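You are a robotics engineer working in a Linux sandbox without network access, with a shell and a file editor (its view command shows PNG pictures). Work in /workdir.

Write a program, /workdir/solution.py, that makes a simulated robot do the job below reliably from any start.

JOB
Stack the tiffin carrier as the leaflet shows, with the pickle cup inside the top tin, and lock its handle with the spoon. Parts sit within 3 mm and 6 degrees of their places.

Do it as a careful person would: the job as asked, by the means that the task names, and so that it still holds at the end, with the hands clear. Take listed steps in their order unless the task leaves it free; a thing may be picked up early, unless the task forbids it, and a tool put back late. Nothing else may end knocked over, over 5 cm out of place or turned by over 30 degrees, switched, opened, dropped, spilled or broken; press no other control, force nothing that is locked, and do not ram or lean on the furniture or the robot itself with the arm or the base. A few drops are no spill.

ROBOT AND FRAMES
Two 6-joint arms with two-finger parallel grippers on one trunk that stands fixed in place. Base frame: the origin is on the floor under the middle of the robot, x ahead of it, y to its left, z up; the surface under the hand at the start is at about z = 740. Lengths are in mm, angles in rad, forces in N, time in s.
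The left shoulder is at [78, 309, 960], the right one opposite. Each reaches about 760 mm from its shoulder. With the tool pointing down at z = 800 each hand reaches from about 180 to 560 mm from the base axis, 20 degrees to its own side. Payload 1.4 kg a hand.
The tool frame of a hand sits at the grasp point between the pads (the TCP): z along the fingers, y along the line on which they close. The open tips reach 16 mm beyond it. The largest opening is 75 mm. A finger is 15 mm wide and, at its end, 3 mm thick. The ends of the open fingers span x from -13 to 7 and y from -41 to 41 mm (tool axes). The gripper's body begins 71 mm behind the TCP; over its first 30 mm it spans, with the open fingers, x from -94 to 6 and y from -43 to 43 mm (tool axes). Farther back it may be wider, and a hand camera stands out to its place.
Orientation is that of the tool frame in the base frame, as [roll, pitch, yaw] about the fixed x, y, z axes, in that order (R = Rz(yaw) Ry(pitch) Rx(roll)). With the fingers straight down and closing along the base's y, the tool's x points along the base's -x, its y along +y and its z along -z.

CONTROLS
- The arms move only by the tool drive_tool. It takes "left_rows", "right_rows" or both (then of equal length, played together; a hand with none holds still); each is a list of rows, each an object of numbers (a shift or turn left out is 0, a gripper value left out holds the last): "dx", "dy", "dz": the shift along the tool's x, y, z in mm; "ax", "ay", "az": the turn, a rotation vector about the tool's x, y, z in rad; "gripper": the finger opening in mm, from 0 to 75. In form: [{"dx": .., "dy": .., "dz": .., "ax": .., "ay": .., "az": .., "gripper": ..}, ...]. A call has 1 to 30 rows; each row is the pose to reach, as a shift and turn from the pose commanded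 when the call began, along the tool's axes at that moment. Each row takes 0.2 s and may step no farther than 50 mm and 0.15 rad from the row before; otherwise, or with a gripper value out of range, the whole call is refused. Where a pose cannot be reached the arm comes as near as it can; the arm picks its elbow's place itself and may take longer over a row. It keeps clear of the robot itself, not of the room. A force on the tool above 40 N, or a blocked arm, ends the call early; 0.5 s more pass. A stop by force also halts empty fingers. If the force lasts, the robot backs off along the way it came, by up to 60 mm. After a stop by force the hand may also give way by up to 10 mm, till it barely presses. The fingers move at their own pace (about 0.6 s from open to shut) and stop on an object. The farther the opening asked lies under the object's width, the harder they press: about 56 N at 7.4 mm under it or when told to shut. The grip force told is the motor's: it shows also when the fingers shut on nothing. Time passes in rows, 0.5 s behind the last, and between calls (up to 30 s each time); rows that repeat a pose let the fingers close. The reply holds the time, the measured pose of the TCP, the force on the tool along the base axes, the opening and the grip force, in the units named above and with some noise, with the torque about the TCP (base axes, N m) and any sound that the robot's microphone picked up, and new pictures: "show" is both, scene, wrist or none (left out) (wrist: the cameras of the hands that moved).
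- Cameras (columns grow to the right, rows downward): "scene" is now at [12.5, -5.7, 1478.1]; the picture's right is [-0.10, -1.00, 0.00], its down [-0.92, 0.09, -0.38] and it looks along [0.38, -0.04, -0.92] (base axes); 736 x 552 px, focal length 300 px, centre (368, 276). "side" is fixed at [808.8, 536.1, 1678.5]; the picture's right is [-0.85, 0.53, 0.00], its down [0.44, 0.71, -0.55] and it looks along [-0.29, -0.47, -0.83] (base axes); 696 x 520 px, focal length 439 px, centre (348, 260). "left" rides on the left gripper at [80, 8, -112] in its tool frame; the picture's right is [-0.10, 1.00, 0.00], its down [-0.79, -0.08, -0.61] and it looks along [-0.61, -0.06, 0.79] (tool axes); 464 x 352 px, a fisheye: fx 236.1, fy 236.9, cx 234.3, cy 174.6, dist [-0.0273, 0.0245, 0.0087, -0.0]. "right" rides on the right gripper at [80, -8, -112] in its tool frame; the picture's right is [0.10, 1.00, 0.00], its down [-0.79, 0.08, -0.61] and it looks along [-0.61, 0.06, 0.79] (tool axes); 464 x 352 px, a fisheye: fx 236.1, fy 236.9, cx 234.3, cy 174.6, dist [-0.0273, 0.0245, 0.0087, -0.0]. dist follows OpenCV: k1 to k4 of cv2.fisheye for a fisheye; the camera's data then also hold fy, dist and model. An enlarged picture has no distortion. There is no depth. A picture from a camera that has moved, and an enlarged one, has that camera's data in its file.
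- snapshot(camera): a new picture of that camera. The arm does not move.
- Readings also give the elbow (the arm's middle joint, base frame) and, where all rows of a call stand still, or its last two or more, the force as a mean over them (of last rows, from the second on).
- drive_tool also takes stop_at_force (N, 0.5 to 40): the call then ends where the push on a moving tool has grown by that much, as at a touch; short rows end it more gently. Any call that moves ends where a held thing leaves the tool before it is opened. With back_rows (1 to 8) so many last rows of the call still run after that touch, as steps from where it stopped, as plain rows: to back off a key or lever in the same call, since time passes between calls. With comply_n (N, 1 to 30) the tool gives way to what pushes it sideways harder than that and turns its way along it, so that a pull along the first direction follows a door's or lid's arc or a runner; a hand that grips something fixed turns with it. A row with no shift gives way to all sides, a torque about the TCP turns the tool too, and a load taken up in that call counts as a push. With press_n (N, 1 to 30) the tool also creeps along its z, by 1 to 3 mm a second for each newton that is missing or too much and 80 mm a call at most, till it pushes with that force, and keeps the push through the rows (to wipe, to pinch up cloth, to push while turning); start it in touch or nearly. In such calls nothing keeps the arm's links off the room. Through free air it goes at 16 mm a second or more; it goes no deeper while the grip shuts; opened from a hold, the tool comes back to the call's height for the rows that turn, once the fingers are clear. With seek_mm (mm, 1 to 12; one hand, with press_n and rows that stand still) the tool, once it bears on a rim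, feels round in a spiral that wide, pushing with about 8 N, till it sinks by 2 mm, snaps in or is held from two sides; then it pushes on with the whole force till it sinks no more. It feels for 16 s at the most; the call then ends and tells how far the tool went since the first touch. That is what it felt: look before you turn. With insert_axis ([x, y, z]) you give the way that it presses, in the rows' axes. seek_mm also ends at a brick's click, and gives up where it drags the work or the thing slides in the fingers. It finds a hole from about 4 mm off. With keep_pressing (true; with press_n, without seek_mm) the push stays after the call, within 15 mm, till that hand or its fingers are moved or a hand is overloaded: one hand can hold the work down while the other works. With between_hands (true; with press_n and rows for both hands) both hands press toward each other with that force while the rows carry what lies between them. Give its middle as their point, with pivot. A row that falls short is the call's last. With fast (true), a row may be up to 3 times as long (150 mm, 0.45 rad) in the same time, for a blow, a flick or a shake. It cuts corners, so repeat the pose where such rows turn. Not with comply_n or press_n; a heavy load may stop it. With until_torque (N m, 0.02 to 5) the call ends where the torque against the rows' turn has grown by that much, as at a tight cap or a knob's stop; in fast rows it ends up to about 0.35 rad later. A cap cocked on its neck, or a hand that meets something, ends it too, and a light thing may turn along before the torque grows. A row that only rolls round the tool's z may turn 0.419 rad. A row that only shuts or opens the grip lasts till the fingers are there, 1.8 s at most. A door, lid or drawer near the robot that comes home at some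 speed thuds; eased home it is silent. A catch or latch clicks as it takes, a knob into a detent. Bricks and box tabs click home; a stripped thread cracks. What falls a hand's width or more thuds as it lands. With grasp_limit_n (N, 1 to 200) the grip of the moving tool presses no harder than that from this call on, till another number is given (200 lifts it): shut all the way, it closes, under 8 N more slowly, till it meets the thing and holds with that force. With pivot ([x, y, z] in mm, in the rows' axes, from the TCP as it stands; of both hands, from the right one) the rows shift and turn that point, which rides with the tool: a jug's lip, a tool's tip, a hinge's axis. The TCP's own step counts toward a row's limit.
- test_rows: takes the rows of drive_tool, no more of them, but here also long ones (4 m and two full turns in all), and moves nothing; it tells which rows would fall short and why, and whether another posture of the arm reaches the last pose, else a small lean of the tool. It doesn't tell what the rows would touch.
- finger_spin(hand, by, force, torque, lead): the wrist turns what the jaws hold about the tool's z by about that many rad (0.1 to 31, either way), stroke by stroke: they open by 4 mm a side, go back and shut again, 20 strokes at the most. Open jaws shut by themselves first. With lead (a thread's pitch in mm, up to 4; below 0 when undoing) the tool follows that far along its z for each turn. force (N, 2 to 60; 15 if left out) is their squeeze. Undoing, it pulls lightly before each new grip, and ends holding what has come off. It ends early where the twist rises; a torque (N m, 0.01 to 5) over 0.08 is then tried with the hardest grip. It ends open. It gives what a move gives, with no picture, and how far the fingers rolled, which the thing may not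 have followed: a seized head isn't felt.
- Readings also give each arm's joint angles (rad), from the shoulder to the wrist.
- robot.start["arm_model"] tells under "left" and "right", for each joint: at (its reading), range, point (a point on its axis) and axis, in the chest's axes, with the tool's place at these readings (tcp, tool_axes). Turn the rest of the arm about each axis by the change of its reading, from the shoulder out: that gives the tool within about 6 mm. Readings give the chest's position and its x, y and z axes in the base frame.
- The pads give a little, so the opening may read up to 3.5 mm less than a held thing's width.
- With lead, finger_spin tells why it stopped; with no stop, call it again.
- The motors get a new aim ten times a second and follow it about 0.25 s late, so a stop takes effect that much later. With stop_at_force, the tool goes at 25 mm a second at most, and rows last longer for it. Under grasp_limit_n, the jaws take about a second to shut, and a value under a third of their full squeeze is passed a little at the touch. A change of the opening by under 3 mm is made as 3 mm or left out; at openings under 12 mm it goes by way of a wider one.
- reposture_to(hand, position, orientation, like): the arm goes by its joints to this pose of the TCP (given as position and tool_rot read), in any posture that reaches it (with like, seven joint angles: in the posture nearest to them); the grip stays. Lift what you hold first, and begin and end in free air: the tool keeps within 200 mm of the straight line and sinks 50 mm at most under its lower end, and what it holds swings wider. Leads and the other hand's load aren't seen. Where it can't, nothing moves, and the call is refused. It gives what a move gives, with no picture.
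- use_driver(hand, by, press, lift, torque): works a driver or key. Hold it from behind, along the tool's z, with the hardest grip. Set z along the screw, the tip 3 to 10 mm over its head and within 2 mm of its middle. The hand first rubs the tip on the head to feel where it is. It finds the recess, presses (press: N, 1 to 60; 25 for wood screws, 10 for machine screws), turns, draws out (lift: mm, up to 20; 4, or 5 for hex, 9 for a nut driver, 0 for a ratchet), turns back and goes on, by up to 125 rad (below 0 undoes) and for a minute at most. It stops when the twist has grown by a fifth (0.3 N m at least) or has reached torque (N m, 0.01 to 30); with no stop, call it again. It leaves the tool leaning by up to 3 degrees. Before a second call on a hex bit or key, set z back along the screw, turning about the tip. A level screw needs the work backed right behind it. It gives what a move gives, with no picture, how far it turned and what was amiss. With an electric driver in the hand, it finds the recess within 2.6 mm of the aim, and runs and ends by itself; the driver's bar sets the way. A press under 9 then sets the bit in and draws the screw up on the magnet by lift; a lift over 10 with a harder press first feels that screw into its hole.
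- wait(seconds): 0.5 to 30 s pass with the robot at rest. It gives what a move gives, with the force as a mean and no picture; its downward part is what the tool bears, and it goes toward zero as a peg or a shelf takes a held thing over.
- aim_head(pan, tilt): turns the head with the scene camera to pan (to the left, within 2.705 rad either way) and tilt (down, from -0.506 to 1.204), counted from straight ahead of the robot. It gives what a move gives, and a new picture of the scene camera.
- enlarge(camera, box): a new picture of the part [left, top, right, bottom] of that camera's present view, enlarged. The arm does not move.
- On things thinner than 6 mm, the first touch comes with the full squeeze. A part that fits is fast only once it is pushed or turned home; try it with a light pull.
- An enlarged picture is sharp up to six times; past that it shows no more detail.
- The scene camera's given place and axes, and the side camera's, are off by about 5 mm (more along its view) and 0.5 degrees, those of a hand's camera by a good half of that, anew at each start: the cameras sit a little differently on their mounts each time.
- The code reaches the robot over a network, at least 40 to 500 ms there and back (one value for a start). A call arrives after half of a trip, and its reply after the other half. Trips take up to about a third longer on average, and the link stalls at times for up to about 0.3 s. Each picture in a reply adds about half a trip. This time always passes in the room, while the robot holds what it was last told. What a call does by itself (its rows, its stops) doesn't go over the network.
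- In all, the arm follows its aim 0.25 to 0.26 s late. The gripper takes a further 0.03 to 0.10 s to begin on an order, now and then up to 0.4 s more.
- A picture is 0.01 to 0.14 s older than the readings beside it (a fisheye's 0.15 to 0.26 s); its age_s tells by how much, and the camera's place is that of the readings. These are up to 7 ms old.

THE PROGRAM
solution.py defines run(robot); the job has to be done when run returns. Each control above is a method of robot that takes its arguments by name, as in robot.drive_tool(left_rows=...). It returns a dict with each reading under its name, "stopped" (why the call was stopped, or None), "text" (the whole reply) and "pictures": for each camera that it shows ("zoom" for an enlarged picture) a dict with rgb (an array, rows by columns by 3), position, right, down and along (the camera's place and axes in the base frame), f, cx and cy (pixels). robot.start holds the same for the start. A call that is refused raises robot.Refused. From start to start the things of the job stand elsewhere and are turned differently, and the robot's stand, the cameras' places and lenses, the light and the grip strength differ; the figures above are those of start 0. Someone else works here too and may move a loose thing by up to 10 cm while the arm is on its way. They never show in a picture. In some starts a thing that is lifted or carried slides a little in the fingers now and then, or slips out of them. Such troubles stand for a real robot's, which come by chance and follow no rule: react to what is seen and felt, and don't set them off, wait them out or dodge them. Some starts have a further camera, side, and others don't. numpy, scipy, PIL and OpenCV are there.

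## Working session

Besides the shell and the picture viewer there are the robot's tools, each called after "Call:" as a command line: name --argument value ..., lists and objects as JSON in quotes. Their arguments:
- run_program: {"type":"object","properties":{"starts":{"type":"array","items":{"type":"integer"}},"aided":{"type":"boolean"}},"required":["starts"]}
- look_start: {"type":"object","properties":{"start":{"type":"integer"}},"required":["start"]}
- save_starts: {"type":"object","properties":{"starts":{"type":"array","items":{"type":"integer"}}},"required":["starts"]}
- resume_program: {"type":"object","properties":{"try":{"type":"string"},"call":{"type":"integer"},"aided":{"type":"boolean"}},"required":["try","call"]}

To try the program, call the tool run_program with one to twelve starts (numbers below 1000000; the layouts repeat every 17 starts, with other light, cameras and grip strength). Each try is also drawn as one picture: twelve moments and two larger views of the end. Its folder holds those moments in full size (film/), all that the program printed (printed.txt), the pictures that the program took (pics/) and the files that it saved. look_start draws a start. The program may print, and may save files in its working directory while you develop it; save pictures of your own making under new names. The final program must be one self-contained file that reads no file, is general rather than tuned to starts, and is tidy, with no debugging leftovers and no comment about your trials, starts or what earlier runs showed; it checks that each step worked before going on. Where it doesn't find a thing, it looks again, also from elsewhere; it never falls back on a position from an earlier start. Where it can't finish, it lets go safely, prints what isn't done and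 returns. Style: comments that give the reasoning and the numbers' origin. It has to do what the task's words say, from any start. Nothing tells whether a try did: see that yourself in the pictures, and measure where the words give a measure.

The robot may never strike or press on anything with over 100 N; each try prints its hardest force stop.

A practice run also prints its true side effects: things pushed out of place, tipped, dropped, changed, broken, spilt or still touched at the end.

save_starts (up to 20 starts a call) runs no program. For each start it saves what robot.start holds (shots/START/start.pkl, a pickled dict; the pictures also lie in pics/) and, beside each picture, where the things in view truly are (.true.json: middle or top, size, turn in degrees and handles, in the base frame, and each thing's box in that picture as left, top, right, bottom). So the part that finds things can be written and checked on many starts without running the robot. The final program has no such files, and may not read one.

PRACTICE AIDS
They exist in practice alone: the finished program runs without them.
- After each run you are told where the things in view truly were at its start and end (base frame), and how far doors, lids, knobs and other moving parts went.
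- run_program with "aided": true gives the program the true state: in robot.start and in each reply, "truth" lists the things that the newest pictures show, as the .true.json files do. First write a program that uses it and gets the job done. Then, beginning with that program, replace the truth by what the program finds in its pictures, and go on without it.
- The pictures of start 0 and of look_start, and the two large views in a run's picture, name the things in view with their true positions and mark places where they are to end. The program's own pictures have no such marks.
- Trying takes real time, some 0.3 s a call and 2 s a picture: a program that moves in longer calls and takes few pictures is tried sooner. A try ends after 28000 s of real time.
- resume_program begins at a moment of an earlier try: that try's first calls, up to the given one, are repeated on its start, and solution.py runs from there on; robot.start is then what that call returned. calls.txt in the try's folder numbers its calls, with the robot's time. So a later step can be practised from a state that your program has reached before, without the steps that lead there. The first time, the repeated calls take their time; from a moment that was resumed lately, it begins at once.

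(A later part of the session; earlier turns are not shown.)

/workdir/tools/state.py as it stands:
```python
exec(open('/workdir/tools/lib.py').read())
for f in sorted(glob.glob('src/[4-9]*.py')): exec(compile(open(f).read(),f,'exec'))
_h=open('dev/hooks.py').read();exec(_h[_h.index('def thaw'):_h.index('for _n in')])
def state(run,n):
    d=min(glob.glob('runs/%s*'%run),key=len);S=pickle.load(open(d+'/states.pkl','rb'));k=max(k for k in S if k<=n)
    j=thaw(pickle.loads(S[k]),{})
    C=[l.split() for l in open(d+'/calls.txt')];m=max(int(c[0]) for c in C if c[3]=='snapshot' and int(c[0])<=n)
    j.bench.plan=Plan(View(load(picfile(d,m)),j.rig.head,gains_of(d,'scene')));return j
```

```bash
cd /workdir; sed -n 100,195p src/10_geom.py; cat mk.sh; ls; ls tools; ls -d */ | head -30
```

```text
    """The shift and the turn, along the base axes, that lead from the pose a to the pose b."""
    return b[:3, 3] - a[:3, 3], rotvec(b[:3, :3] @ a[:3, :3].T)


def apart(a, b, loose=np.zeros(3)):
    """How far two poses differ, in mm, counting only half along the loose direction.

    A degree counts as 1 mm, as it does at a tin's rim.
    """
    shift, turn = offset(a, b)
    return max(norm(shift - 0.5 * loose * (shift @ loose)), norm(turn) / DEG)


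def between(a, b, share):
    shift, turn = offset(a, b)
    return pose(a[:3, 3] + share * shift, rot(share * turn) @ a[:3, :3])


def straight(a, b):
    return [between(a, b, share) for share in np.linspace(0.08, 1, 12)]


inv = np.linalg.inv

# -------------------------------------------------------------- kinematics
# Link lengths and ranges are those of robot.start["arm_model"]. The joints here are
# swing, shoulder, elbow bend, wrist pitch, wrist side and roll, alike for both arms.

ARM_FOOT = {"left": np.array([60.0, 300.0, 960.0]), "right": np.array([60.0, -300.0, 960.0])}
SHOULDER_OUT, UPPER_ARM, FOREARM, WRIST_DROP = 20.0, 264.0, 252.24, 74.0
WRIST_IN_TOOL = np.array([-44.0, 0.0, -166.3])
FOREARM_KINK, LINK_RADIUS = 0.2402, 40.0
JOINT_LOW = np.array([-2.58, -1.536, 0.2, -1.536, -1.536, -2.059])  # bend 0 is singular
JOINT_HIGH = np.array([2.58, 2.059, 2.81, 1.536, 1.536, 2.059])


def joints_for(hand, tools):
    """Joint angles for one or many tool poses; too far away shows as bend 0."""
    axes = tools[..., :3, :3]
    wrist = tools[..., :3, 3] + axes @ WRIST_IN_TOOL - ARM_FOOT[hand]
    swing = np.arctan2(wrist[..., 1], wrist[..., 0])
    c, s = np.cos(swing)[..., None], np.sin(swing)[..., None]
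    upright = axes @ FINGERS_DOWN
    outward = c * upright[..., 0, :] + s * upright[..., 1, :]
    sideways = c * upright[..., 1, :] - s * upright[..., 0, :]
    pitch = np.arctan2(outward[..., 2], upright[..., 2, 2])
    side = -np.arcsin(np.clip(sideways[..., 2], -1, 1))
    roll = np.arctan2(sideways[..., 0], sideways[..., 1])
    out = norm(wrist[..., :2]) + WRIST_DROP * np.sin(pitch) - SHOULDER_OUT
    up = wrist[..., 2] + WRIST_DROP * np.cos(pitch)
    cosine = (out**2 + up**2 - UPPER_ARM**2 - FOREARM**2) / (2 * UPPER_ARM * FOREARM)
    bend = np.arccos(np.clip(cosine, -1, 1))
    bent = np.maximum(bend, JOINT_LOW[2])  # so that an arm at full stretch still points the way
    shoulder = np.arctan2(out, up) - np.arctan2(
        FOREARM * np.sin(bent), UPPER_ARM + FOREARM * np.cos(bent))
    wrist_pitch = pitch - shoulder - bent - FOREARM_KINK + np.pi
    return np.stack([swing, shoulder, bend, wrist_pitch, side, roll], axis=-1)


def tools_at(hand, joints):
    """Tool poses for rows of joint angles."""
    swing, shoulder, bend, wrist_pitch, side, roll = np.atleast_2d(joints).T
    pitch = wrist_pitch + shoulder + bend + FOREARM_KINK - np.pi
    out = (SHOULDER_OUT + UPPER_ARM * np.sin(shoulder) + FOREARM * np.sin(shoulder + bend)
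           - WRIST_DROP * np.sin(pitch))
    up = (UPPER_ARM * np.cos(shoulder) + FOREARM * np.cos(shoulder + bend)
          - WRIST_DROP * np.cos(pitch))
    wrist = ARM_FOOT[hand] + np.column_stack([out * np.cos(swing), out * np.sin(swing), up])
    axes = (rot(np.outer(swing, Z)) @ rot(np.outer(pitch, Y)) @ rot(np.outer(side, X))
            @ rot(np.outer(roll, Z)) @ FINGERS_DOWN)
    tools = np.tile(np.eye(4), (len(swing), 1, 1))
    tools[:, :3, :3], tools[:, :3, 3] = axes, wrist - axes @ WRIST_IN_TOOL
    return tools


def link_points(hand, tools):
    """At each tool pose, middles of the wrist's jutting motor, of the wrist and of the forearm."""
    swing, shoulder, bend, wrist_pitch, *_ = joints_for(hand, tools).T[..., None]

    def along(angle):
        return np.sin(angle) * (np.cos(swing) * X + np.sin(swing) * Y) + np.cos(angle) * Z

    end = (ARM_FOOT[hand] + SHOULDER_OUT * along(np.pi / 2) + UPPER_ARM * along(shoulder)
           + FOREARM * along(shoulder + bend))
    wrist = apply(tools, WRIST_IN_TOOL[None])[:, 0]
    slope = shoulder + bend + FOREARM_KINK
    middles = [wrist + 60 * along(slope + wrist_pitch - np.pi / 2), wrist, (wrist + end) / 2]
    middles += [end - back * along(slope) for back in range(0, 250, 48)]
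    return np.stack(middles, axis=1)


def joint_room(hand, tools):
    """How far (rad) the tightest joint is from its end at these poses."""
    joints = joints_for(hand, tools)
    return np.minimum(joints - JOINT_LOW, JOINT_HIGH - joints).min(axis=-1)

#!/bin/bash
# mk.sh [extra dev files]: solution.py = src + dev hooks (+extras); mk.sh final: src only
cd /workdir
if [ "$1" = final ]; then cat src/*.py > solution.py; else cat src/*.py dev/hooks.py "$@" > solution.py; fi
python3 -c "import solution"
bak
dev
exp
mk.sh
pics
runs
shots
solution.py
src
start0
tools
var
view
bias.py
cal.pkl
jumps.py
kin0.py
lg.sh
lib.py
m1.py
m2.py
m3.py
mkcal.py
mont.py
plan_all.sh
raw.py
refit.py
regress.py
resume.py
show.py
showm.py
spoons.pkl
state.py
sub.py
t_227.py
t_282.py
t_arr.py
t_block.py
t_cand.py
t_chain.py
t_chainb.py
t_col.py
t_conv.py
t_cup.py
t_cup2.py
t_cup3.py
t_cupb.py
t_cupc.py
t_cupe.py
t_drift.py
t_drop.py
t_end.py
t_fit.py
t_fit2.py
t_force.py
t_frame.py
t_fwatch.py
t_gap.py
t_gap2.py
t_handle.py
t_hid.py
t_hid2.py
t_lean.py
t_lidtin.py
t_lift.py
t_links.py
t_lying.py
t_map.py
t_near.py
t_pass.py
t_pb.py
t_plan.py
t_posts.py
t_probe.py
t_push.py
t_r2.py
t_reach.py
t_roll.py
t_rolled.py
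t_room.py
t_room2.py
t_rows.py
t_seat.py
t_sgap.py
t_site.py
t_skew.py
t_sp2.py
t_sp3.py
t_spare.py
t_spoon.py
t_steel.py
t_stereo.py
t_swerve.py
t_tin.py
t_tin2.py
t_tin3.py
t_tin4.py
t_tinres.py
t_two.py
t_wit.py
t_wood.py
t_wrist.py
truth.py
v.py
bak/
dev/
exp/
pics/
runs/
shots/
src/
start0/
tools/
var/
view/
```

```bash
cd /workdir; cat src/60_job.py | sed -n 1,380p
```

```text
# --------------------------------------------------------------------- job

# Ways to a goal are lists of stops: a shift from it, in its axes laid level, and the mm allowed.
ON_TO_TABLE = [(48 * Z, np.inf), (14 * Z, 2.5)]

# Held by its shank, the spoon goes in till the fingers near the handle, 49 mm short of home.
# Its tip comes over the handle's end 102 mm before that, and to the first post 91 mm before.
THREADED = pose((49, 0, 1.2), ON_REST[:3, :3])  # from its seat, in the middle of the window
THREADING = [(149 * X + 6 * Z, np.inf), (110 * X + 4 * Z, 1.5), (98 * X + 3 * Z, 1.5),
             (95 * X, 0.7), (84 * X, 1.3), (65 * X, 1.8), (33 * X, 2.5), (0 * X, 2.5)]
# In the frame's axes, where the left hand looks on meanwhile: so that it hides nothing from the
# head, and sees the shank against the table, from 50 degrees further round.
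WITNESS = pose((-62, 43, 318), tool_axes(-20 * DEG, 36 * DEG, 40 * DEG))
# With its bowl level the spoon stands on an edge of its shank, and would roll 15 degrees to a
# flat. So it is left just short of level, leaning on the windows' sides.
LEANING = rot(2.7 * DEG * X)
CUP_SQUEEZE = 20  # N; the thin cup would give under the full grip


def way_down(kind, z):
    """The way to a seat at height z in the frame."""
    clear = POST_TOP - z  # how high the part must be held to pass over the posts
    if kind == "lid":
        # It passes the posts by under 2 mm, so it comes in between them from the far side,
        # where its round edge finds the gap. Its plug is 18 mm deep, and tight for the last 8.
        return [(62 * Y + 48 * Z, np.inf), (26 * Y + 26 * Z, 2.0), (23 * Z, 1.0), (12 * Z, 2.5)]
    if kind == "tin":
        # Its foot passes the posts' tips, and then its lugs, 29 mm up, take them. A tip may
        # catch there, so that step is too short to wedge it.
        stops = [(clear + 28, np.inf), (clear + 6, 0.9), (clear - 23, 1.2), (clear - 34, 1.3),
                 *[(height, 2.0) for height in np.arange(clear - 80, 25, -50)], (9, 1.5)]
    elif kind == "cup":  # no seat centres it, so it is steered till it stands
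        stops = [(clear + 12, np.inf), (50, 2.0), (22, 1.5), (5, 1.2), (-1.5, 0.7)]
    else:
        stops = [(clear + 28, np.inf), (clear + 5, 0.8), (clear - 8, 1.8), (6, 1.8)]
    return [(height * Z, slack) for height, slack in stops]


def in_base_axes(stops, goal):
    return [(rot(Z * yaw_of(goal)) @ shift, slack) for shift, slack in stops]


class Move:
    """One way to bring a part to a goal, and what it costs; its stops are in the base axes."""

    def __init__(self, cost=np.inf, part=None, hand=None, grasp=None, goal=None):
        self.cost, self.part, self.hand, self.grasp, self.goal = cost, part, hand, grasp, goal
        self.stops, self.stacking = ON_TO_TABLE, False

    @property
    def lift(self):
        """How far the part is first raised; one that sits badly goes back to its first stop."""
        if self.stacking and self.part.distance(self.goal) < 40:
            return Z * (self.stops[0][0][2] + self.goal[2, 3] - self.part.place[2, 3])
        # The heavy frame sags.
        return Z * (48 if self.part.kind == "frame" else 32) + self.part.out_from_plate

    def adapt(self, roll, slide):
        """Lets the spoon keep an unforeseen roll in the fingers, and slides these along it."""
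        self.goal, self.grasp = rolled(self.goal, roll), copy.copy(self.grasp)
        self.grasp.tool = pose(slide * X, rot(-roll * X)) @ self.grasp.tool
        return self.grasp

    def has_route(self, solids):
        tool = self.grasp.tool
        return route(self.hand, shifted(self.part.place @ tool, self.lift),
                     shifted(self.goal @ tool, self.stops[0][0]),
                     laden_balls(self.grasp.width, self.part.kind, inv(tool)), solids) is not None


def cheapest(moves):
    return min(moves, key=lambda move: move.cost, default=Move())


class Job:
    def __init__(self, robot):
        self.rig = Rig(robot)
        self.arms = self.rig.arms
        self.bench = Bench(self.rig)
        self.site = None
        self.repeats = 0  # of the last touch on this part: pressing a lid, levelling the spoon
        self.tried = []  # the grasps used on this layer; a retry rather takes another

    # Planning

    def arrivals(self, kind, goal, solids, stops):
        """For each hand and family of grasps: (cost, grasp) for setting a part down at goal."""
        entry = np.array([shift for shift, _ in stops])
        watched = shifted(goal, entry[1])
        # The share of its edges that the gripper may well hide from the head camera.
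        bearable = {"lid": 0.52, "cup": 1.0}.get(kind, 0.4)

        def further_cost(hand, grasp):
            tool = watched @ grasp.tool
            bodies = [apply(tool, body) for body in gripper_bodies(grasp.width)]
            drawn = Drawn(kind, watched, self.bench.plan.view, bodies + link_bodies(hand, tool))
            hidden = (1 - len(drawn.pixels) / drawn.total) / bearable
            return grasp.cost + hidden**4 if hidden < 1.25 else np.inf

        return {(hand, family): found for hand in self.arms for family, found
                in best_by_family(hand, kind, goal, solids, entry, further_cost).items()}

    def direct_moves(self, part, goal, arrivals, solids):
        """The moves to goal in a single grasp, best first."""
        moves = []
        for hand in self.arms:
            picks = best_by_family(hand, part.kind, part.place, solids)
            for family, (cost, grasp) in picks.items():
                if (hand, family) in arrivals:
                    more, twin = arrivals[hand, family]
                    more += 2.5 * self.tried.count((part.kind, hand, family))
                    moves.append(Move(cost + more, part, hand, grasp,
                                      goal @ twin.tool @ inv(grasp.tool)))
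        return sorted(moves, key=lambda move: move.cost)

    def move_aside(self, part, site, onward):
        """The best move to a free spot; onward(place) is the cost of going on from there."""
        bench = self.bench
        solids = bench.solids(part)
        hands = [hand for hand in self.arms if best_by_family(hand, part.kind, part.place, solids)]

        def awkwardness(spot):  # an arm is most at ease about 330 mm ahead of its foot
            return min((norm(spot - ARM_FOOT[hand] * [1, 0.8, 0] - [330, 0, TABLE])
                        for hand in hands), default=0)

        spots, best = [], Move()
        for spot in sorted(bench.free_spots(part, site), key=awkwardness):
            if len(spots) >= 8 or best.cost < 4 + 2 * len(spots):
                break
            if all(norm(spot - other) > 60 for other in spots):
                spots.append(spot)
                for yaw in [0] if part.kind in ROUND else np.arange(-180, 0, 30) * DEG:
                    goal = level(spot, yaw) @ (OFF_REST if part.kind == "spoon" else np.eye(4))
                    arrivals = self.arrivals(part.kind, goal, solids, ON_TO_TABLE)
                    move = cheapest(self.direct_moves(part, goal, arrivals, solids))
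                    if move.cost < best.cost:
                        move.cost += onward(goal)
                    if move.cost < best.cost and move.has_route(solids):
                        best = move
        return best

    def move_toward(self, part, goal, stops):
        """The move to goal, or to a spot where the part can be taken anew if that is easier."""
        solids, stacking = self.bench.solids(part), stops is not ON_TO_TABLE
        stops = in_base_axes(stops, goal)
        arrivals = self.arrivals(part.kind, goal, solids, stops)
        direct = Move()
        for move in self.direct_moves(part, goal, arrivals, solids)[:12]:
            move.stops, move.stacking = stops, stacking
            if move.has_route(solids):
                direct = move
                break
        if direct.cost < 10:
            return direct
        detour = self.move_aside(part, goal, lambda place: 3 + cheapest(self.direct_moves(
            Part(part.kind, place), goal, arrivals, solids)).cost)
        return cheapest([direct, detour])

    def blockers(self, site):
        """Loose parts so near the site that the frame, or later the hand, would lack room."""
        room = {"tin": 150, "lid": 140, "cup": 125, "handle": 165, "spoon": 0}
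        return [part for part in self.bench.loose if part.distance(site) < room[part.kind]]

    def choose_site(self):
        """Where to stack: in reach of both hands, with the posts square to the head's sight.

        The camera judges depth worst, and that way the posts' tapered tips forgive the most.
        """
        bench = self.bench
        spoons = bench.parts_of("spoon")
        fixed = bench.fixtures + [solid for spoon in spoons
                                  for solid in part_solids("spoon", spoon.place)]

        def cost(site):
            x, y, _ = foot = site[:3, 3]
            low = min(solid.distance(foot + Z * 15) for solid in fixed)
            high = min(solid.distance(foot + Z * 200) for solid in bench.fixtures)
            reach = np.hypot(x - 60, abs(y) + 300)  # of the farther arm
            return ((max(reach - 410, 0) / 22) ** 2 + (max(350 - x, 0) / 20) ** 2
                    + (max(110 - low, 0) / 27) ** 4 + (max(200 - high, 0) / 15) ** 2
                    + 2.5 * len(self.blockers(site)))

        def spoon_cost(site, spoon):
            """Of fetching it from between the robot's plate and the stack, with room to spare."""
            site = shifted(site, -12 * X)
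            solids = [plate_moved(10)] + [solid for kind, z in [("frame", 0), *LAYERS]
                                          for solid in part_solids(kind, shifted(site, Z * z))]
            goal = site @ SPOON_SEAT @ THREADED
            arrivals = self.arrivals("spoon", goal, solids, in_base_axes(THREADING, goal))
            return min(cheapest(self.direct_moves(spoon, goal, arrivals, solids)).cost, 40)

        best, least = None, np.inf
        for site in sorted((bench.facing_head(np.array([x, y, TABLE]))
                            for x in range(320, 500, 10) for y in range(-140, 141, 10)), key=cost):
            if cost(site) < least - 2:  # no way with the spoon costs less than that
                total = cost(site) + sum(spoon_cost(site, spoon) for spoon in spoons)
                if total < least:
                    best, least = site, total
        return best

    # Looking

    def edge_on(self, arm, part):
        """Whether a strong lean has brought the hand's camera down to the plane of the rim."""
        sight = self.rig.camera(arm.hand)[:3, 3] - apply(part.place, Z[None] * HEIGHT["tin"])[0]
        return part.kind == "tin" and unit(sight) @ part.place[:3, 2] < np.sin(13 * DEG)

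    def sight_part(self, arm, part, span):
        """Learns from the hand's camera where the tool truly is against a standing part."""
        if self.edge_on(arm, part):
            return
        hiding = arm.bodies(fingers_only=True)
        if arm.load:  # it hides the part's top only as far as it stands above that
            body, top = Part(arm.load.kind, arm.tool @ arm.load.in_hand).body, part.body[:, 2].max()
            if body[:, 2].max() > top:
                hiding.append(np.maximum(body, (-np.inf, -np.inf, top)))
        view = self.rig.enlarged(arm.hand, part.body, span / 2 + 4)
        model, spread, turn = self.bench.model(part, close=True), FREE, 8 * DEG
        # From right above, these show their turn less well than they did at the first look.
        if span < 20 and model in ("frame", "spoon"):
            spread, turn = spreads(10, 6, 0.5, 0.5), 0
        elif span < 20 and model in ("handle", "spoon on table"):
            spread, turn = spreads(10, 6, 2, 3), 3 * DEG
        may_have_fallen = span > 20 and model == "spoon on table"
        fit = (locate_rolled if may_have_fallen else locate)(
            model, part.place, view, span, spread, turn, self.bench.hiders(part), hiding)
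        if not (fit.good and arm.seen_at(part.place @ inv(fit.place) @ arm.tool)):
            if not (may_have_fallen and fit.good and fit.share > 0.65):
                raise Setback(f"the {part.kind} isn't where it was")
            part.place = fit.place  # it lies higher, tipped or rolled

    def sight_load(self, arm):
        """Learns from the hand's camera how the load sits in the fingers."""
        load = arm.load
        if not arm.holds:
            raise Setback(f"the {load.kind} has slipped out")
        part = Part(load.kind, arm.tool @ load.in_hand)
        # The cup and the spoon show well only against the table; they are taken to sit as gripped.
        if part.kind not in ("cup", "spoon") and not self.edge_on(arm, part):
            view = self.rig.enlarged(arm.hand, part.body, 10)
            fit = locate(part.kind, part.place, view, 14, turn=14 * DEG,
                         bodies=arm.bodies(fingers_only=True))
            if fit.good and (fit.share > 0.7 or apart(fit.place, part.place) < 8):
                load.in_hand = inv(arm.tool) @ fit.place

    def watch(self, arm, arrived, stacking):
        """Learns where the load truly is, and the frame if stacking.

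        On arrival the tool may be some centimetres off; after that it strays but little.
        """
        load, bench = arm.load, self.bench
        span, spread = (32, spreads(20, 6, 4, 5)) if arrived else (10, spreads(10, 2.5, 1.5, 3))
        # The head camera judges the height and tilt of small parts poorly. Past the cup and the
        # handle, the hand's own camera sees the stack; the spoon has the other hand as a witness.
        by_hand = stacking and load.kind in ("cup", "handle")
        witnessed = stacking and load.kind == "spoon"
        if arrived or by_hand:
            self.sight_load(arm)
        if by_hand:
            self.sight_part(arm, bench.stack[-1], span)
            if load.kind == "cup":
                return
            spread = spreads(10, 0.8, 0.4, 5)
        part = Part(load.kind, arm.tool @ load.in_hand)
        points = np.vstack([part.body, bench.frame.body]) if stacking else part.body
        view = self.rig.enlarged("scene", points, span)
        riders = [apply(inv(part.place), body) for body in arm.bodies()]
        model, turn = bench.model(part), 9 * DEG
        if part.kind == "frame":  # one post is behind the hand, and the other edge on
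            model, turn, spread = "frame base", 0, spreads(20, 6, 4, 0.1)
        fit = locate(model, part.place, view, span, spread, turn, riders + bench.hiders(part))
        sure = fit.good
        if witnessed and fit.share > 0.5:  # two views make up for how little each shows
            fit = self.witness(fit.place, view, riders, arrived)
            sure = fit.share > 0.5
            if not sure and not arrived and apart(fit.place, part.place) < 2.5:
                return  # a post may hide it from the witness; the head has it where it should be
        if sure and load.kind == "spoon":
            # The readings are up to 6 degrees off; by any more, it has rolled in the fingers.
            roll = roll_of(inv(arm.reading @ load.in_hand) @ fit.place)
            load.in_hand = rolled(load.in_hand, roll - np.clip(roll, -6 * DEG, 6 * DEG))
        if not (sure and arm.seen_at(fit.place @ inv(load.in_hand))):
            if arrived:
                raise Setback(f"the {load.kind} isn't seen in the hand")
            self.watch(arm, True, stacking)  # it may have slid in the fingers
        elif stacking:
            hands = [body for each in self.arms.values() for body in each.bodies()]
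            fit = locate("frame", bench.frame.place, view, 8, spreads(4, 0.01, 0.001, 0.6), 0,
                         bench.hiders(bench.frame), hands + [Part(load.kind, fit.place).body])
            if fit.share > 0.6 and fit.seen > 0.15:
                bench.frame.place = fit.place
            elif arrived and fit.share < 0.4:
                raise Setback("the frame isn't where it was")

    def post_witness(self):
        """Brings the left hand's camera to the stack, and learns its pose from the handle."""
        arm, bench = self.arms["left"], self.bench
        # It steps back along its sight from an upright right hand, to keep 45 mm off that wrist.
        upright = max(1 - self.arms["right"].load.grasp.lean / (20 * DEG), 0)
        post = bench.frame.place @ shifted(WITNESS, upright * np.array([-30, 10, 30]))
        arm.travel(post, bench.solids(), 75)
        self.sight_part(arm, bench.stack[-1], 40)
        arm.glide(post)
        self.sight_part(arm, bench.stack[-1], 12)

    def witness(self, place, head_view, riders, unsure):
        """The spoon's pose by the head's view and the left hand's together."""
        spoon = Part("spoon", place)
        bodies = [apply(place, body) for body in riders + self.bench.hiders(spoon)]
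        view = self.rig.enlarged("left", spoon.body, 25 if unsure else 12)
        fingers = self.arms["left"].bodies(fingers_only=True)
        sights = [("spoon", head_view, bodies), ("spoon shank", view, bodies + fingers)]
        return triangulate(place, sights, 16 if unsure else 6,
                           spreads(20, 10, 5, 5, roll=6 if unsure else 0.05))

    # Handling

    def park(self, arm):
        """Takes the arm out of the head camera's sight, but not beyond the table's edge."""
        side = np.sign(ARM_FOOT[arm.hand][1])
        edge = abs(self.bench.table[3 if side > 0 else 2])
        swing = side * np.arcsin(np.clip((edge - 335) / 304, 0.2, 0.9))
        tool = pose(ARM_FOOT[arm.hand] + rot(Z * swing) @ (200, 0, 30), tool_axes(swing, 0))
        if apart(arm.tool, tool) > 25:
            arm.travel(tool, self.bench.solids())

    def close_on(self, move, squeeze=200):
        """Comes down on the part by the hand's camera, and grips it."""
        arm, part, grasp = self.arms[move.hand], move.part, move.grasp
        self.tried.append((part.kind, move.hand, grasp.family))
        expected = part.place
        arm.travel(expected @ grasp.tool @ grasp.way_in[0], self.bench.solids(), grasp.opening)
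        self.bench.forget(part)  # whatever happens now, it will have to be looked for anew
        landmark = part.kind == "cup" and self.bench.tin_round(part) or part
        self.sight_part(arm, landmark, 36)
        if self.bench.model(part, close=True) == "spoon on table":
            slide = self.bench.past_block(part, arm.hand) if len(self.tried) > 1 else 0.0
            grasp = move.adapt(roll_of(part.place) - roll_of(expected), slide)
        _, over, around = part.place @ grasp.tool @ grasp.way_in
        for stop, slack in ((over, 2.0), (around, 1.2)):
            arm.way_out, reading = arm.reading, arm.reading_for(stop)
            if apart(reading, off_plate(reading[None], arm.opening)[0]) > 3 * slack:
                raise Setback("the robot's plate is in the way")
            for _ in range(5):
                arm.glide(stop, slack=slack, loose=0 * Z)
                self.sight_part(arm, landmark, 10)
                # A part that keeps drawing away from the fingers is being pushed by them.
                pushed = stop is around and apart(reading, arm.reading_for(stop), Z) > 9
                if apart(arm.tool, stop) < 1.3 * slack or pushed:
                    break
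            if apart(arm.tool, stop) > 3.5 * slack:
                raise Setback(f"the fingers don't get round the {part.kind}")
        arm.grip(0, grasp_limit_n=squeeze)
        if not grasp.width / 2 < arm.opening < grasp.width + 4:
            arm.grip(grasp.opening)
            raise Setback(f"the fingers missed the {part.kind}")
        arm.load, arm.way_out = Load(part.kind, grasp, part.place, arm.reading_for(around)), None
        # What the tool was off its mark stays, save along the line on which the fingers close.
        arm.load.in_hand = shifted(arm.load.in_hand, (inv(arm.tool) @ around)[:3, 3] * [1, 0, 1])
        return arm

    def guide(self, arm, goal, stops, stacking):
        """Brings the load through its stops, looking and correcting at each.

        goal() is asked anew after each look, for the frame may be nudged on the way.
        """
        load, frame = arm.load, self.bench.frame
        stood, end = frame.place, goal()
        # What counts is the end that goes in first, across the way that it goes.
        spoon = load.kind == "spoon"
        lead, way = pose(-100 * X * spoon), end[:3, 0] if spoon else Z
        for index, (shift, slack) in enumerate(stops):
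            for _ in range(6):
                arm.glide(shifted(end, shift) @ inv(load.in_hand), 7,
                          slack * (1 - 0.35 * spoon), way)
                self.watch(arm, False, stacking)
                end = goal()
                miss = apart(arm.tool @ load.in_hand @ lead, shifted(end, shift) @ lead, way)
```

```bash
cd /workdir; cat tools/t_282.py; ls runs | tail -5; ls runs/$(ls runs | tail -1); d=runs/$(ls runs | tail -1); ls $d/*282*; cat $d/*282*/printed.txt
```

```text
exec(open('/workdir/tools/state.py').read())
import json
np.set_printoptions(precision=2,suppress=True,linewidth=200)
def cam(n):
    d=json.load(open(glob.glob('runs/062_start282/pics/%03d_*.json'%n)[0]));return pose(d['position'],np.array([d['right'],d['down'],d['along']]).T)
mount=pose((80,8,-112),np.array([[-0.10,1,0],[-0.79,-0.08,-0.61],[-0.61,-0.06,0.79]]).T)
u,_,vt=np.linalg.svd(mount[:3,:3]);mount[:3,:3]=u@vt
frame=level(np.array([404,7,740.]),-95*DEG)
for n in (33,35,38,53,55,58):
    t=cam(n)@inv(mount);print(n,'tcp',t[:3,3],'tilt',rotvec(t[:3,:3]@FINGERS_DOWN)/DEG,'joints',joints_for('left',t),'room %.2f'%joint_room('left',t))
    b=gripper_balls(38);P=apply(t,b[:,:3]);Lk=link_points('left',t[None])[0]
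    for name,S in (('frame',part_solids('frame',frame)),('plate',ROBOT[:1]),('column',ROBOT[1:2]),('feet',ROBOT[2:])):
        print('    ',name,'gripper %.0f'%min((s.distance(P)-b[:,3]).min() for s in S),'links',np.min([s.distance(Lk)-LINK_RADIUS for s in S],axis=0).round())
062_start286
062_start287
062_start288
062_start289
062_start290
calls.txt
film
film.png
pics
printed.txt
solution.pyls: cannot access 'runs/062_start290/*282*': No such file or directory
cat: 'runs/062_start290/*282*/printed.txt': No such file or directory
```

```bash
cd /workdir; sed -n 380,702p src/60_job.py
```

```text
                miss = apart(arm.tool @ load.in_hand @ lead, shifted(end, shift) @ lead, way)
                # Once it is lined up, a wide miss means that it is caught, and mustn't be forced.
                caught = index > 0 and miss > 5.5 or frame.distance(stood) > 9
                if miss < 1.3 * slack or caught:
                    break
            if miss > 3 * slack or caught:
                raise Setback(f"the {load.kind} doesn't line up with its place")

    def carry(self, move):
        """Takes the part to its goal and lets it go there."""
        kind, stacking, goal = move.part.kind, move.stacking, self.bench.with_frame(move.goal)
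        arm = self.close_on(move, CUP_SQUEEZE if kind == "cup" else 200)
        lifted = shifted(arm.tool, move.lift)
        if move.lift[0]:  # first out of its rest's notches
            arm.glide(shifted(arm.tool, 11 * Z))
        arm.glide(lifted)
        self.sight_load(arm)
        outside = shifted(move.goal, move.stops[0][0]) @ inv(arm.load.in_hand)
        arm.travel(outside, self.bench.solids(move.part))
        if kind == "spoon" and stacking:
            self.thread(arm, move, outside)
            return
        self.watch(arm, True, stacking)
        self.guide(arm, goal, move.stops[1:], stacking)
        if move.stops[-1][0][2] > 0:  # the soft arm aims a little too low, so that it surely stands
            arm.glide(shifted(goal(), -2.5 * Z) @ inv(arm.load.in_hand), stride=4)
        if stacking and kind == "lid":
            self.press_lid(arm)
        self.let_go(arm, outside)
        if not stacking:
            move.part.place = move.goal
            if kind != "frame":
                self.bench.loose.append(move.part)

    def thread(self, arm, move, outside):
        """Puts the spoon through the first window, and tips it till it all but hangs there."""
        goal = self.bench.with_frame(move.goal)
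        self.post_witness()
        for tries_left in (2, 1, 0):  # backing off is far safer than putting it back on its rest
            try:
                self.watch(arm, True, False)
                # By the head alone, the tip may be some mm nearer to the handle than it seems.
                before = move.stops[1][0] + 6 * move.goal[:3, 0]
                arm.glide(shifted(goal(), before) @ inv(arm.load.in_hand))
                arm.way_out = arm.reading_for(outside)
                self.watch(arm, True, True)
                self.guide(arm, goal, move.stops[1:], True)
                break
            except Setback as setback:
                if not (tries_left and arm.holds and arm.aim_is_sure):
                    raise
                print("Trying again:", setback)
                arm.back_out()
        window = self.bench.frame.place @ pose((POST_X, 0, SILL + WINDOW / 2))
        arm.load.origin = arm.way_out = None
        arm.glide(window @ pose(0 * Z, rot(12 * DEG * Y)) @ inv(window) @ arm.tool, 7)
        self.let_go(arm)

    def centre_cup(self, cup):
        """Shifts the cup to the middle of its tin, just off the floor."""
        goal, solids = matched("cup", self.bench.seat(), cup.place), self.bench.solids()
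        if len(self.tried) > 1:  # what one shift has left over, the next would leave too
            goal = shifted(goal, 0.4 * offset(cup.place, goal)[0] * [1, 1, 0])

        def further_cost(hand, grasp):
            return grasp.cost + strain(hand, (goal @ grasp.tool @ grasp.way_in)[None],
                                       gripper_balls(grasp.opening), solids)[0]

        move = cheapest(
            Move(cost + 1.5 * self.tried.count(("cup", hand, family)), cup, hand, grasp, goal)
            for hand in self.arms for family, (cost, grasp)
            in best_by_family(hand, "cup", cup.place, solids, None, further_cost).items())
        if move.part is None:
            raise Setback("the fingers have no room round the cup")
        arm = self.close_on(move, CUP_SQUEEZE)
        arm.glide(shifted(arm.tool, 6 * Z))
        self.guide(arm, self.bench.with_frame(goal), way_down("cup", 0)[-2:], True)
        self.let_go(arm, shifted(arm.tool, 80 * Z))

    def press_lid(self, arm):
        """A lid takes up to 25 N; the joints' friction may add to that, so a retry is harder."""
        self.repeats += 1
        arm.load.origin = None  # pulling it out now would lift the tin with it
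        arm.press_down(27 if self.repeats == 1 else 35)

    def let_go(self, arm, away=None):
        grasp, arm.load = arm.load.grasp, None
        arm.grip(grasp.opening)
        arm.glide(shifted(arm.tool @ grasp.way_in[1], 8 * Z), 15)
        if away is not None and away[2, 3] > arm.tool[2, 3]:
            arm.glide(away, 20)

    # The steps

    def prepare(self):
        for arm in self.arms.values():
            sure = arm.measure_mount()
            self.park(arm)
            if not sure:
                arm.measure_mount()
        self.bench.first_survey()
        for kind in ("spoon", "handle", "cup"):  # they bear on the site
            self.search(kind)
        self.site = self.choose_site()

    def set_out_frame(self):
        """One move toward having the frame on the site, with room round it; tells if it is."""
        site, frame = self.site, self.bench.frame
        shift, turn = offset(site, frame.place)
        there = norm(shift) < 20 and norm(turn) < 12 * DEG
        moves = [self.move_aside(part, site, lambda place: 0) for part in self.blockers(site)]
        move = cheapest(moves if moves or there else [self.move_toward(frame, site, ON_TO_TABLE)])
        if move.part is None:
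            if there:
                return True
            raise Setback("no way to move the frame into reach")
        self.carry(move)
        return False

    def search(self, kind):
        """The loose parts of a kind. The hands look for any that the head can't see."""
        bench = self.bench
        bench.find_loose()
        for hand, y in (("right", -40), ("left", 190), ("right", -300), ("left", 450)):
            if not bench.parts_of(kind):
                arm = self.arms[hand]
                arm.travel(pose((255, y, 985), tool_axes(0, -10 * DEG)), bench.solids(), 75)
                # The readings leave the camera some degrees off; a known part tells by how much.
                known = [part for part in bench.loose + (bench.stack[-1:] or [bench.frame])
                         if part.kind != "cup"]
                for part in sorted(known, key=lambda part: part.distance(arm.tool))[:3]:
                    with contextlib.suppress(Setback):
                        self.sight_part(arm, part, 36)
                        break
                bench.find_under(hand, kind)
                self.park(arm)
        return bench.parts_of(kind)

    def add_layer(self, tried):
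        """One move toward having the next layer seated; tells if it already is."""
        bench = self.bench
        kind, z = LAYERS[len(bench.layers)]
        top = bench.next_layer() if tried else None
        if top and bench.accept(top, len(self.tried)):
            self.repeats, self.tried = 0, []
            return True
        if top and kind == "cup":
            self.centre_cup(top)
            return False
        if tried and not top and bench.cup_has_slid():
            return False
        parts = [top] if top else self.search(kind)
        if not top and not bench.layers and not self.set_out_frame():
            return False
        seat, stops = bench.seat(), way_down(kind, z)
        move = cheapest(self.move_toward(part, seat, stops) for part in parts)
        if move.part is None:
            raise Setback(f"no {kind} is in view and in reach")
        if (top and kind == "lid" and top.place[2, 3] < seat[2, 3] + 11
                and tilt_of(top.place) < 5 * DEG):
            arm = self.close_on(move)  # it is in the tin, but not home
            self.press_lid(arm)
            self.let_go(arm, shifted(arm.tool, seat[:3, :3] @ stops[0][0]))
        else:
            self.carry(move)
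        return False

    def lock(self, tried):
        """One move toward having the spoon through both posts; tells if it already is."""
        bench = self.bench
        spoon, seat = tried and bench.spoon_in_posts(), bench.spoon_seat()
        if not spoon:
            bench.loose = []  # its place is taken anew, against the stack that now stands by it
            move = cheapest(self.move_toward(spoon, seat @ THREADED, THREADING)
                            for spoon in self.search("spoon"))
            if move.part is None:
                raise Setback("the spoon isn't in view and in reach")
            self.carry(move)
            return False
        lie = inv(seat) @ spoon.place
        move = cheapest(Move(cost, spoon, "right", grasp, seat) for cost, grasp in best_by_family(
            "right", "bowl", spoon.place, bench.solids(), None, own_cost).values())
        # The windows leave it 1.3 mm of play to each side, which counts toward the 3 mm allowed.
        if abs(lie[0, 3]) < 1.6 and abs(lie[1, 3]) < 2.2 and norm(lie[1:3, 0]) < 2.5 * DEG:
            if abs(roll_of(lie)) < 4.4 * DEG:
                return True
            self.repeats += 1
            if self.repeats > 7 or move.part is None:
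                print("The handle is locked, but the spoon's bowl isn't level.")
                return True
        if move.part:
            self.slide_home(move)
        elif lie[0, 3] > 25:
            self.roll_spoon(spoon)
        else:
            raise Setback("the spoon's bowl isn't in reach")
        return False

    def roll_spoon(self, spoon):
        """Takes the hanging spoon by its neck, and rolls it so that its bowl can be pinched."""
        wrong = roll_of(spoon.place) - roll_of(THREADED)
        turn = np.clip(-wrong, -35 * DEG, 35 * DEG)
        grasp = Grasp("spoon", "neck", 42 * X, 9, np.pi, 20 * DEG, 0, wrong + turn / 2, (4.5, 22))
        move = Move(0, spoon, "right", grasp, rolled(spoon.place, turn))
        arm = self.close_on(move)
        arm.load.origin = None
        arm.glide(move.goal @ inv(arm.load.in_hand))
        self.let_go(arm)

    def slide_home(self, move):
        """Steers the spoon into the second post, pinching its bowl so lightly that it pivots."""
        arm, seat = self.close_on(move, 8), self.bench.spoon_seat
        arm.load.origin = None
        post = POST_X - SPOON_SEAT[0, 3]

        def lying():
            return inv(seat()) @ arm.tool @ arm.load.in_hand

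        # Laid level, it no longer tips the handle, and shows to the left hand under the arch.
        arm.glide(seat() @ pose(lying()[0, 3] * X, LEANING) @ inv(arm.load.in_hand), 7)
        self.post_witness()
        self.watch(arm, True, True)
        roll = roll_of(lying())  # kept as it is: between the fingers it shows poorly
        sill, home = 0.0, -1.3  # the opening fingers draw it back by that much

        def goal():
            """It rides on the first sill like a lever, so each look tells how high that is."""
            nonlocal sill
            here = lying()
            sill = (sill + np.clip(here[2, 3] + here[2, 0] * (post - here[0, 3]), -1.5, 2)) / 2
            return (seat() @ pose((post, 0, sill), rot(Y * (1 - sill) / (2 * POST_X)))
                    @ pose(-post * X, rot(roll * X)))

        # Its tip meets the second window 23 mm short of home.
        stops = (47, 2.2), (29, 0.8), (16, 1.6), (home, 1.6)
        self.guide(arm, goal, [(short * seat()[:3, 0], slack) for short, slack in stops
                               if short < lying()[0, 3] + 9], True)
        for _ in range(3):
            short = lying()[0, 3] - home
            if abs(short) < 0.7:
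                break
            arm.glide(shifted(arm.tool, -short * seat()[:3, 0]), slack=0.5, loose=0 * Z)
            self.watch(arm, False, True)
        # The shank meets the windows' sides when the bowl is 2.1 mm off the middle.
        across = apply(lying(), BOWL * X[None])[0, 1]
        arm.glide(shifted(arm.tool, -(3.5 + across) * seat()[:3, 1]), 2)
        self.let_go(arm)

    def recover(self):
        """Sets down whatever is held where it came from, and parks the hands, a free one first."""
        for arm in sorted(self.arms.values(), key=lambda arm: bool(arm.load)):
            load = arm.load
            if load and (load.origin is None or not arm.holds):
                arm.load = None
                arm.grip(load.grasp.opening)
            arm.back_out()
            safe = TABLE + POST_TOP + (55 if arm.load else 25)
            if arm.tool[2, 3] < safe or not arm.aim_is_sure:
                near = bool(self.bench.frame) and self.bench.frame.distance(arm.tool) < 130
                arm.rise_to(max(safe * near, arm.tool[2, 3] + (15 if near else 45)))
            if arm.load:
                tool = load.origin @ inv(load.in_hand)
                frame = self.bench.frame if load.kind == "frame" else None
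                lift = Z * 45 + Part(load.kind, load.origin).out_from_plate
                arm.travel(shifted(tool, lift), self.bench.solids(frame))
                arm.shift, arm.skew = offset(load.origin_reading, load.origin @ load.grasp.tool)
                arm.glide(shifted(tool, Z * (30 if frame else 12)), slack=1.0)
                arm.follow([arm.reading_for(shifted(tool, -Z * 2))], 5, stop_at_force=15)
                self.let_go(arm, shifted(tool, lift + 20 * Z))
                arm.rise_to(arm.tool[2, 3])
            self.park(arm)

    def achieve(self, step):
        """Repeats a step, with a new look before each move, till it finds itself done."""
        setbacks, upset = 0, False
        for tries in range(20):
            try:
                if upset:
                    self.recover()
                    upset = False
                if tries:
                    for arm in self.arms.values():
                        self.park(arm)
                    self.bench.find_frame()
                if step(tries > 0):
                    return
            except (Setback, self.rig.robot.Refused) as setback:
                setbacks, upset = setbacks + 1, True
                if setbacks == 7:
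                    raise
                print("Trying again:", setback)
        raise Setback("too many tries")

    def finish(self):
        while len(self.bench.layers) < len(LAYERS):
            self.achieve(self.add_layer)
        self.achieve(self.lock)

    def give_up(self):
        """Frees and parks the hands. What can't be put back is lowered till it stands."""
        troubles = (Setback, self.rig.robot.Refused)
        with contextlib.suppress(*troubles):
            self.recover()
        for arm in self.arms.values():
            with contextlib.suppress(*troubles):
                if arm.load:
                    down = shifted(arm.reading, Z * (TABLE - arm.tool[2, 3]))
                    arm.follow(straight(arm.reading, down), 5, stop_at_force=12)
                    self.let_go(arm)
                self.park(arm)


def run(robot):
    job = None
    try:
        job = Job(robot)
        job.prepare()
        job.finish()
    except (Setback, robot.Refused) as setback:
        if job:
            job.give_up()
        left = [kind for kind, _ in LAYERS[len(job.bench.layers) if job else 0:]] + ["spoon"]
        print(f"Not done, as {setback}. Still to go on: {', '.join(left)}.")
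```

```bash
cd /workdir; cat runs/062_start282/printed.txt; sed -n 1,80p runs/062_start282/calls.txt | cut -c1-220; python3 tools/t_282.py; cat tools/state.py; ls runs | wc -l; ls runs | head -3
```

```text
Trying again: the left arm was stopped: stopped in row 2 (left hand): the arm was blocked; the commanded pose is now the measured one
1 0.2 s snapshot
2 0.5 s snapshot
3 0.8 s snapshot
4 1.1 s snapshot
5 1.5 s enlarge
6 4.8 s drive_tool
7 5.0 s enlarge
8 8.3 s drive_tool
9 8.5 s snapshot
10 8.8 s enlarge
11 9.9 s enlarge
12 10.9 s enlarge
13 11.9 s enlarge
14 12.5 s snapshot
15 14.4 s enlarge
16 14.8 s enlarge
17 15.2 s enlarge
18 15.5 s enlarge
19 16.0 s enlarge
20 16.5 s enlarge
21 17.0 s enlarge
22 17.8 s enlarge
23 18.1 s enlarge
24 18.5 s snapshot
25 20.4 s snapshot
26 22.4 s snapshot
27 30.2 s snapshot
28 34.8 s drive_tool
29 39.3 s drive_tool
30 39.5 s enlarge
31 43.4 s drive_tool
32 43.6 s enlarge
33 46.1 s drive_tool
34 46.4 s enlarge
35 48.1 s drive_tool
36 50.0 s drive_tool
37 54.1 s drive_tool
38 55.0 s reposture_to
39 59.5 s drive_tool
40 59.7 s enlarge
41 60.2 s enlarge
42 60.7 s enlarge
43 61.3 s snapshot
44 63.2 s enlarge
45 69.8 s drive_tool
46 70.0 s enlarge
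47 73.7 s drive_tool
48 73.9 s enlarge
49 76.5 s drive_tool
50 76.7 s enlarge
51 78.7 s drive_tool
52 81.0 s drive_tool
53 81.2 s enlarge
54 87.5 s drive_tool
55 87.7 s enlarge
56 88.5 s enlarge
57 91.3 s drive_tool
58 91.5 s enlarge
59 94.4 s drive_tool
60 95.9 s drive_tool
61 97.9 s drive_tool
62 99.6 s drive_tool
63 104.5 s drive_tool
64 104.7 s enlarge
65 105.2 s enlarge
66 105.8 s enlarge
67 106.3 s snapshot
68 110.0 s drive_tool
69 114.4 s drive_tool
70 114.6 s enlarge
71 117.2 s drive_tool
72 117.4 s enlarge
73 120.1 s drive_tool
74 120.3 s enlarge
75 122.0 s drive_tool
76 124.6 s drive_tool
77 124.8 s enlarge
78 127.5 s drive_tool
79 127.7 s enlarge
80 128.5 s enlarge
33 tcp [279.59  18.74 841.06] tilt [-0.43  0.22  0.13] joints [-0.81  0.54  1.46  0.9  -0.01  0.82] room 0.64
     frame gripper 28 links [ 58.  87. 115. 147. 181. 219. 260. 302. 346.]
     plate gripper 84 links [211. 179. 205. 234. 246. 262. 282. 306. 332.]
     column gripper 117 links [276. 235. 235. 235. 212. 193. 177. 166. 160.]
     feet gripper 235 links [322. 295. 295. 295. 259. 227. 200. 180. 170.]
35 tcp [285.42  13.65 813.32] tilt [-1.61  3.57  3.41] joints [-0.78  0.63  1.45  0.85 -0.06  0.84] room 0.69
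     frame gripper 20 links [ 25.  56.  83. 113. 148. 188. 230. 274. 319.]
     plate gripper 68 links [208. 172. 195. 221. 231. 246. 266. 291. 318.]
     column gripper 130 links [293. 250. 251. 251. 229. 209. 192. 179. 170.]
     feet gripper 247 links [336. 305. 306. 306. 271. 238. 210. 189. 177.]
38 tcp [284.56  14.69 791.28] tilt [-1.57  4.39  3.73] joints [-0.78  0.68  1.47  0.79 -0.07  0.84] room 0.75
     frame gripper 19 links [  6.  43.  64.  93. 129. 169. 213. 257. 303.]
     plate gripper 50 links [200. 162. 182. 206. 216. 233. 254. 280. 309.]
     column gripper 131 links [294. 252. 252. 253. 232. 213. 197. 184. 174.]
     feet gripper 247 links [338. 305. 306. 307. 274. 242. 214. 193. 180.]
53 tcp [274.41  18.54 842.18] tilt [-0.21 -9.98  0.14] joints [-0.89  0.42  1.61  0.75  0.13  0.88] room 0.79
     frame gripper 48 links [ 84. 115. 141. 171. 206. 245. 287. 329. 374.]
     plate gripper 64 links [190. 159. 187. 218. 236. 259. 285. 313. 343.]
     column gripper 91 links [238. 200. 197. 195. 176. 161. 151. 146. 147.]
     feet gripper 225 links [292. 272. 268. 264. 230. 201. 179. 166. 163.]
55 tcp [278.28  13.63 813.47] tilt [-1.68 -9.5   3.35] joints [-0.87  0.48  1.66  0.64  0.11  0.93] room 0.90
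     frame gripper 44 links [ 59.  95. 118. 145. 182. 223. 265. 309. 354.]
     plate gripper 37 links [176. 142. 167. 195. 215. 240. 269. 299. 332.]
     column gripper 95 links [243. 205. 202. 199. 182. 168. 157. 151. 149.]
     feet gripper 234 links [297. 275. 270. 265. 232. 204. 182. 169. 166.]
58 tcp [279.56  13.49 791.85] tilt [-1.76 -9.59  3.53] joints [-0.87  0.53  1.68  0.56  0.11  0.93] room 0.98
     frame gripper 43 links [ 43.  84. 103. 128. 166. 207. 249. 294. 339.]
     plate gripper 15 links [164. 128. 151. 177. 199. 225. 256. 288. 323.]
     column gripper 97 links [244. 206. 203. 200. 184. 171. 160. 153. 149.]
     feet gripper 235 links [298. 275. 270. 266. 235. 207. 185. 172. 169.]
exec(open('/workdir/tools/lib.py').read())
for f in sorted(glob.glob('src/[4-9]*.py')): exec(compile(open(f).read(),f,'exec'))
_h=open('dev/hooks.py').read();exec(_h[_h.index('def thaw'):_h.index('for _n in')])
def state(run,n):
    d=min(glob.glob('runs/%s*'%run),key=len);S=pickle.load(open(d+'/states.pkl','rb'));k=max(k for k in S if k<=n)
    j=thaw(pickle.loads(S[k]),{})
    C=[l.split() for l in open(d+'/calls.txt')];m=max(int(c[0]) for c in C if c[3]=='snapshot' and int(c[0])<=n)
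    j.bench.plan=Plan(View(load(picfile(d,m)),j.rig.head,gains_of(d,'scene')));return j
330
002_start0
004_start4
005_start4
```

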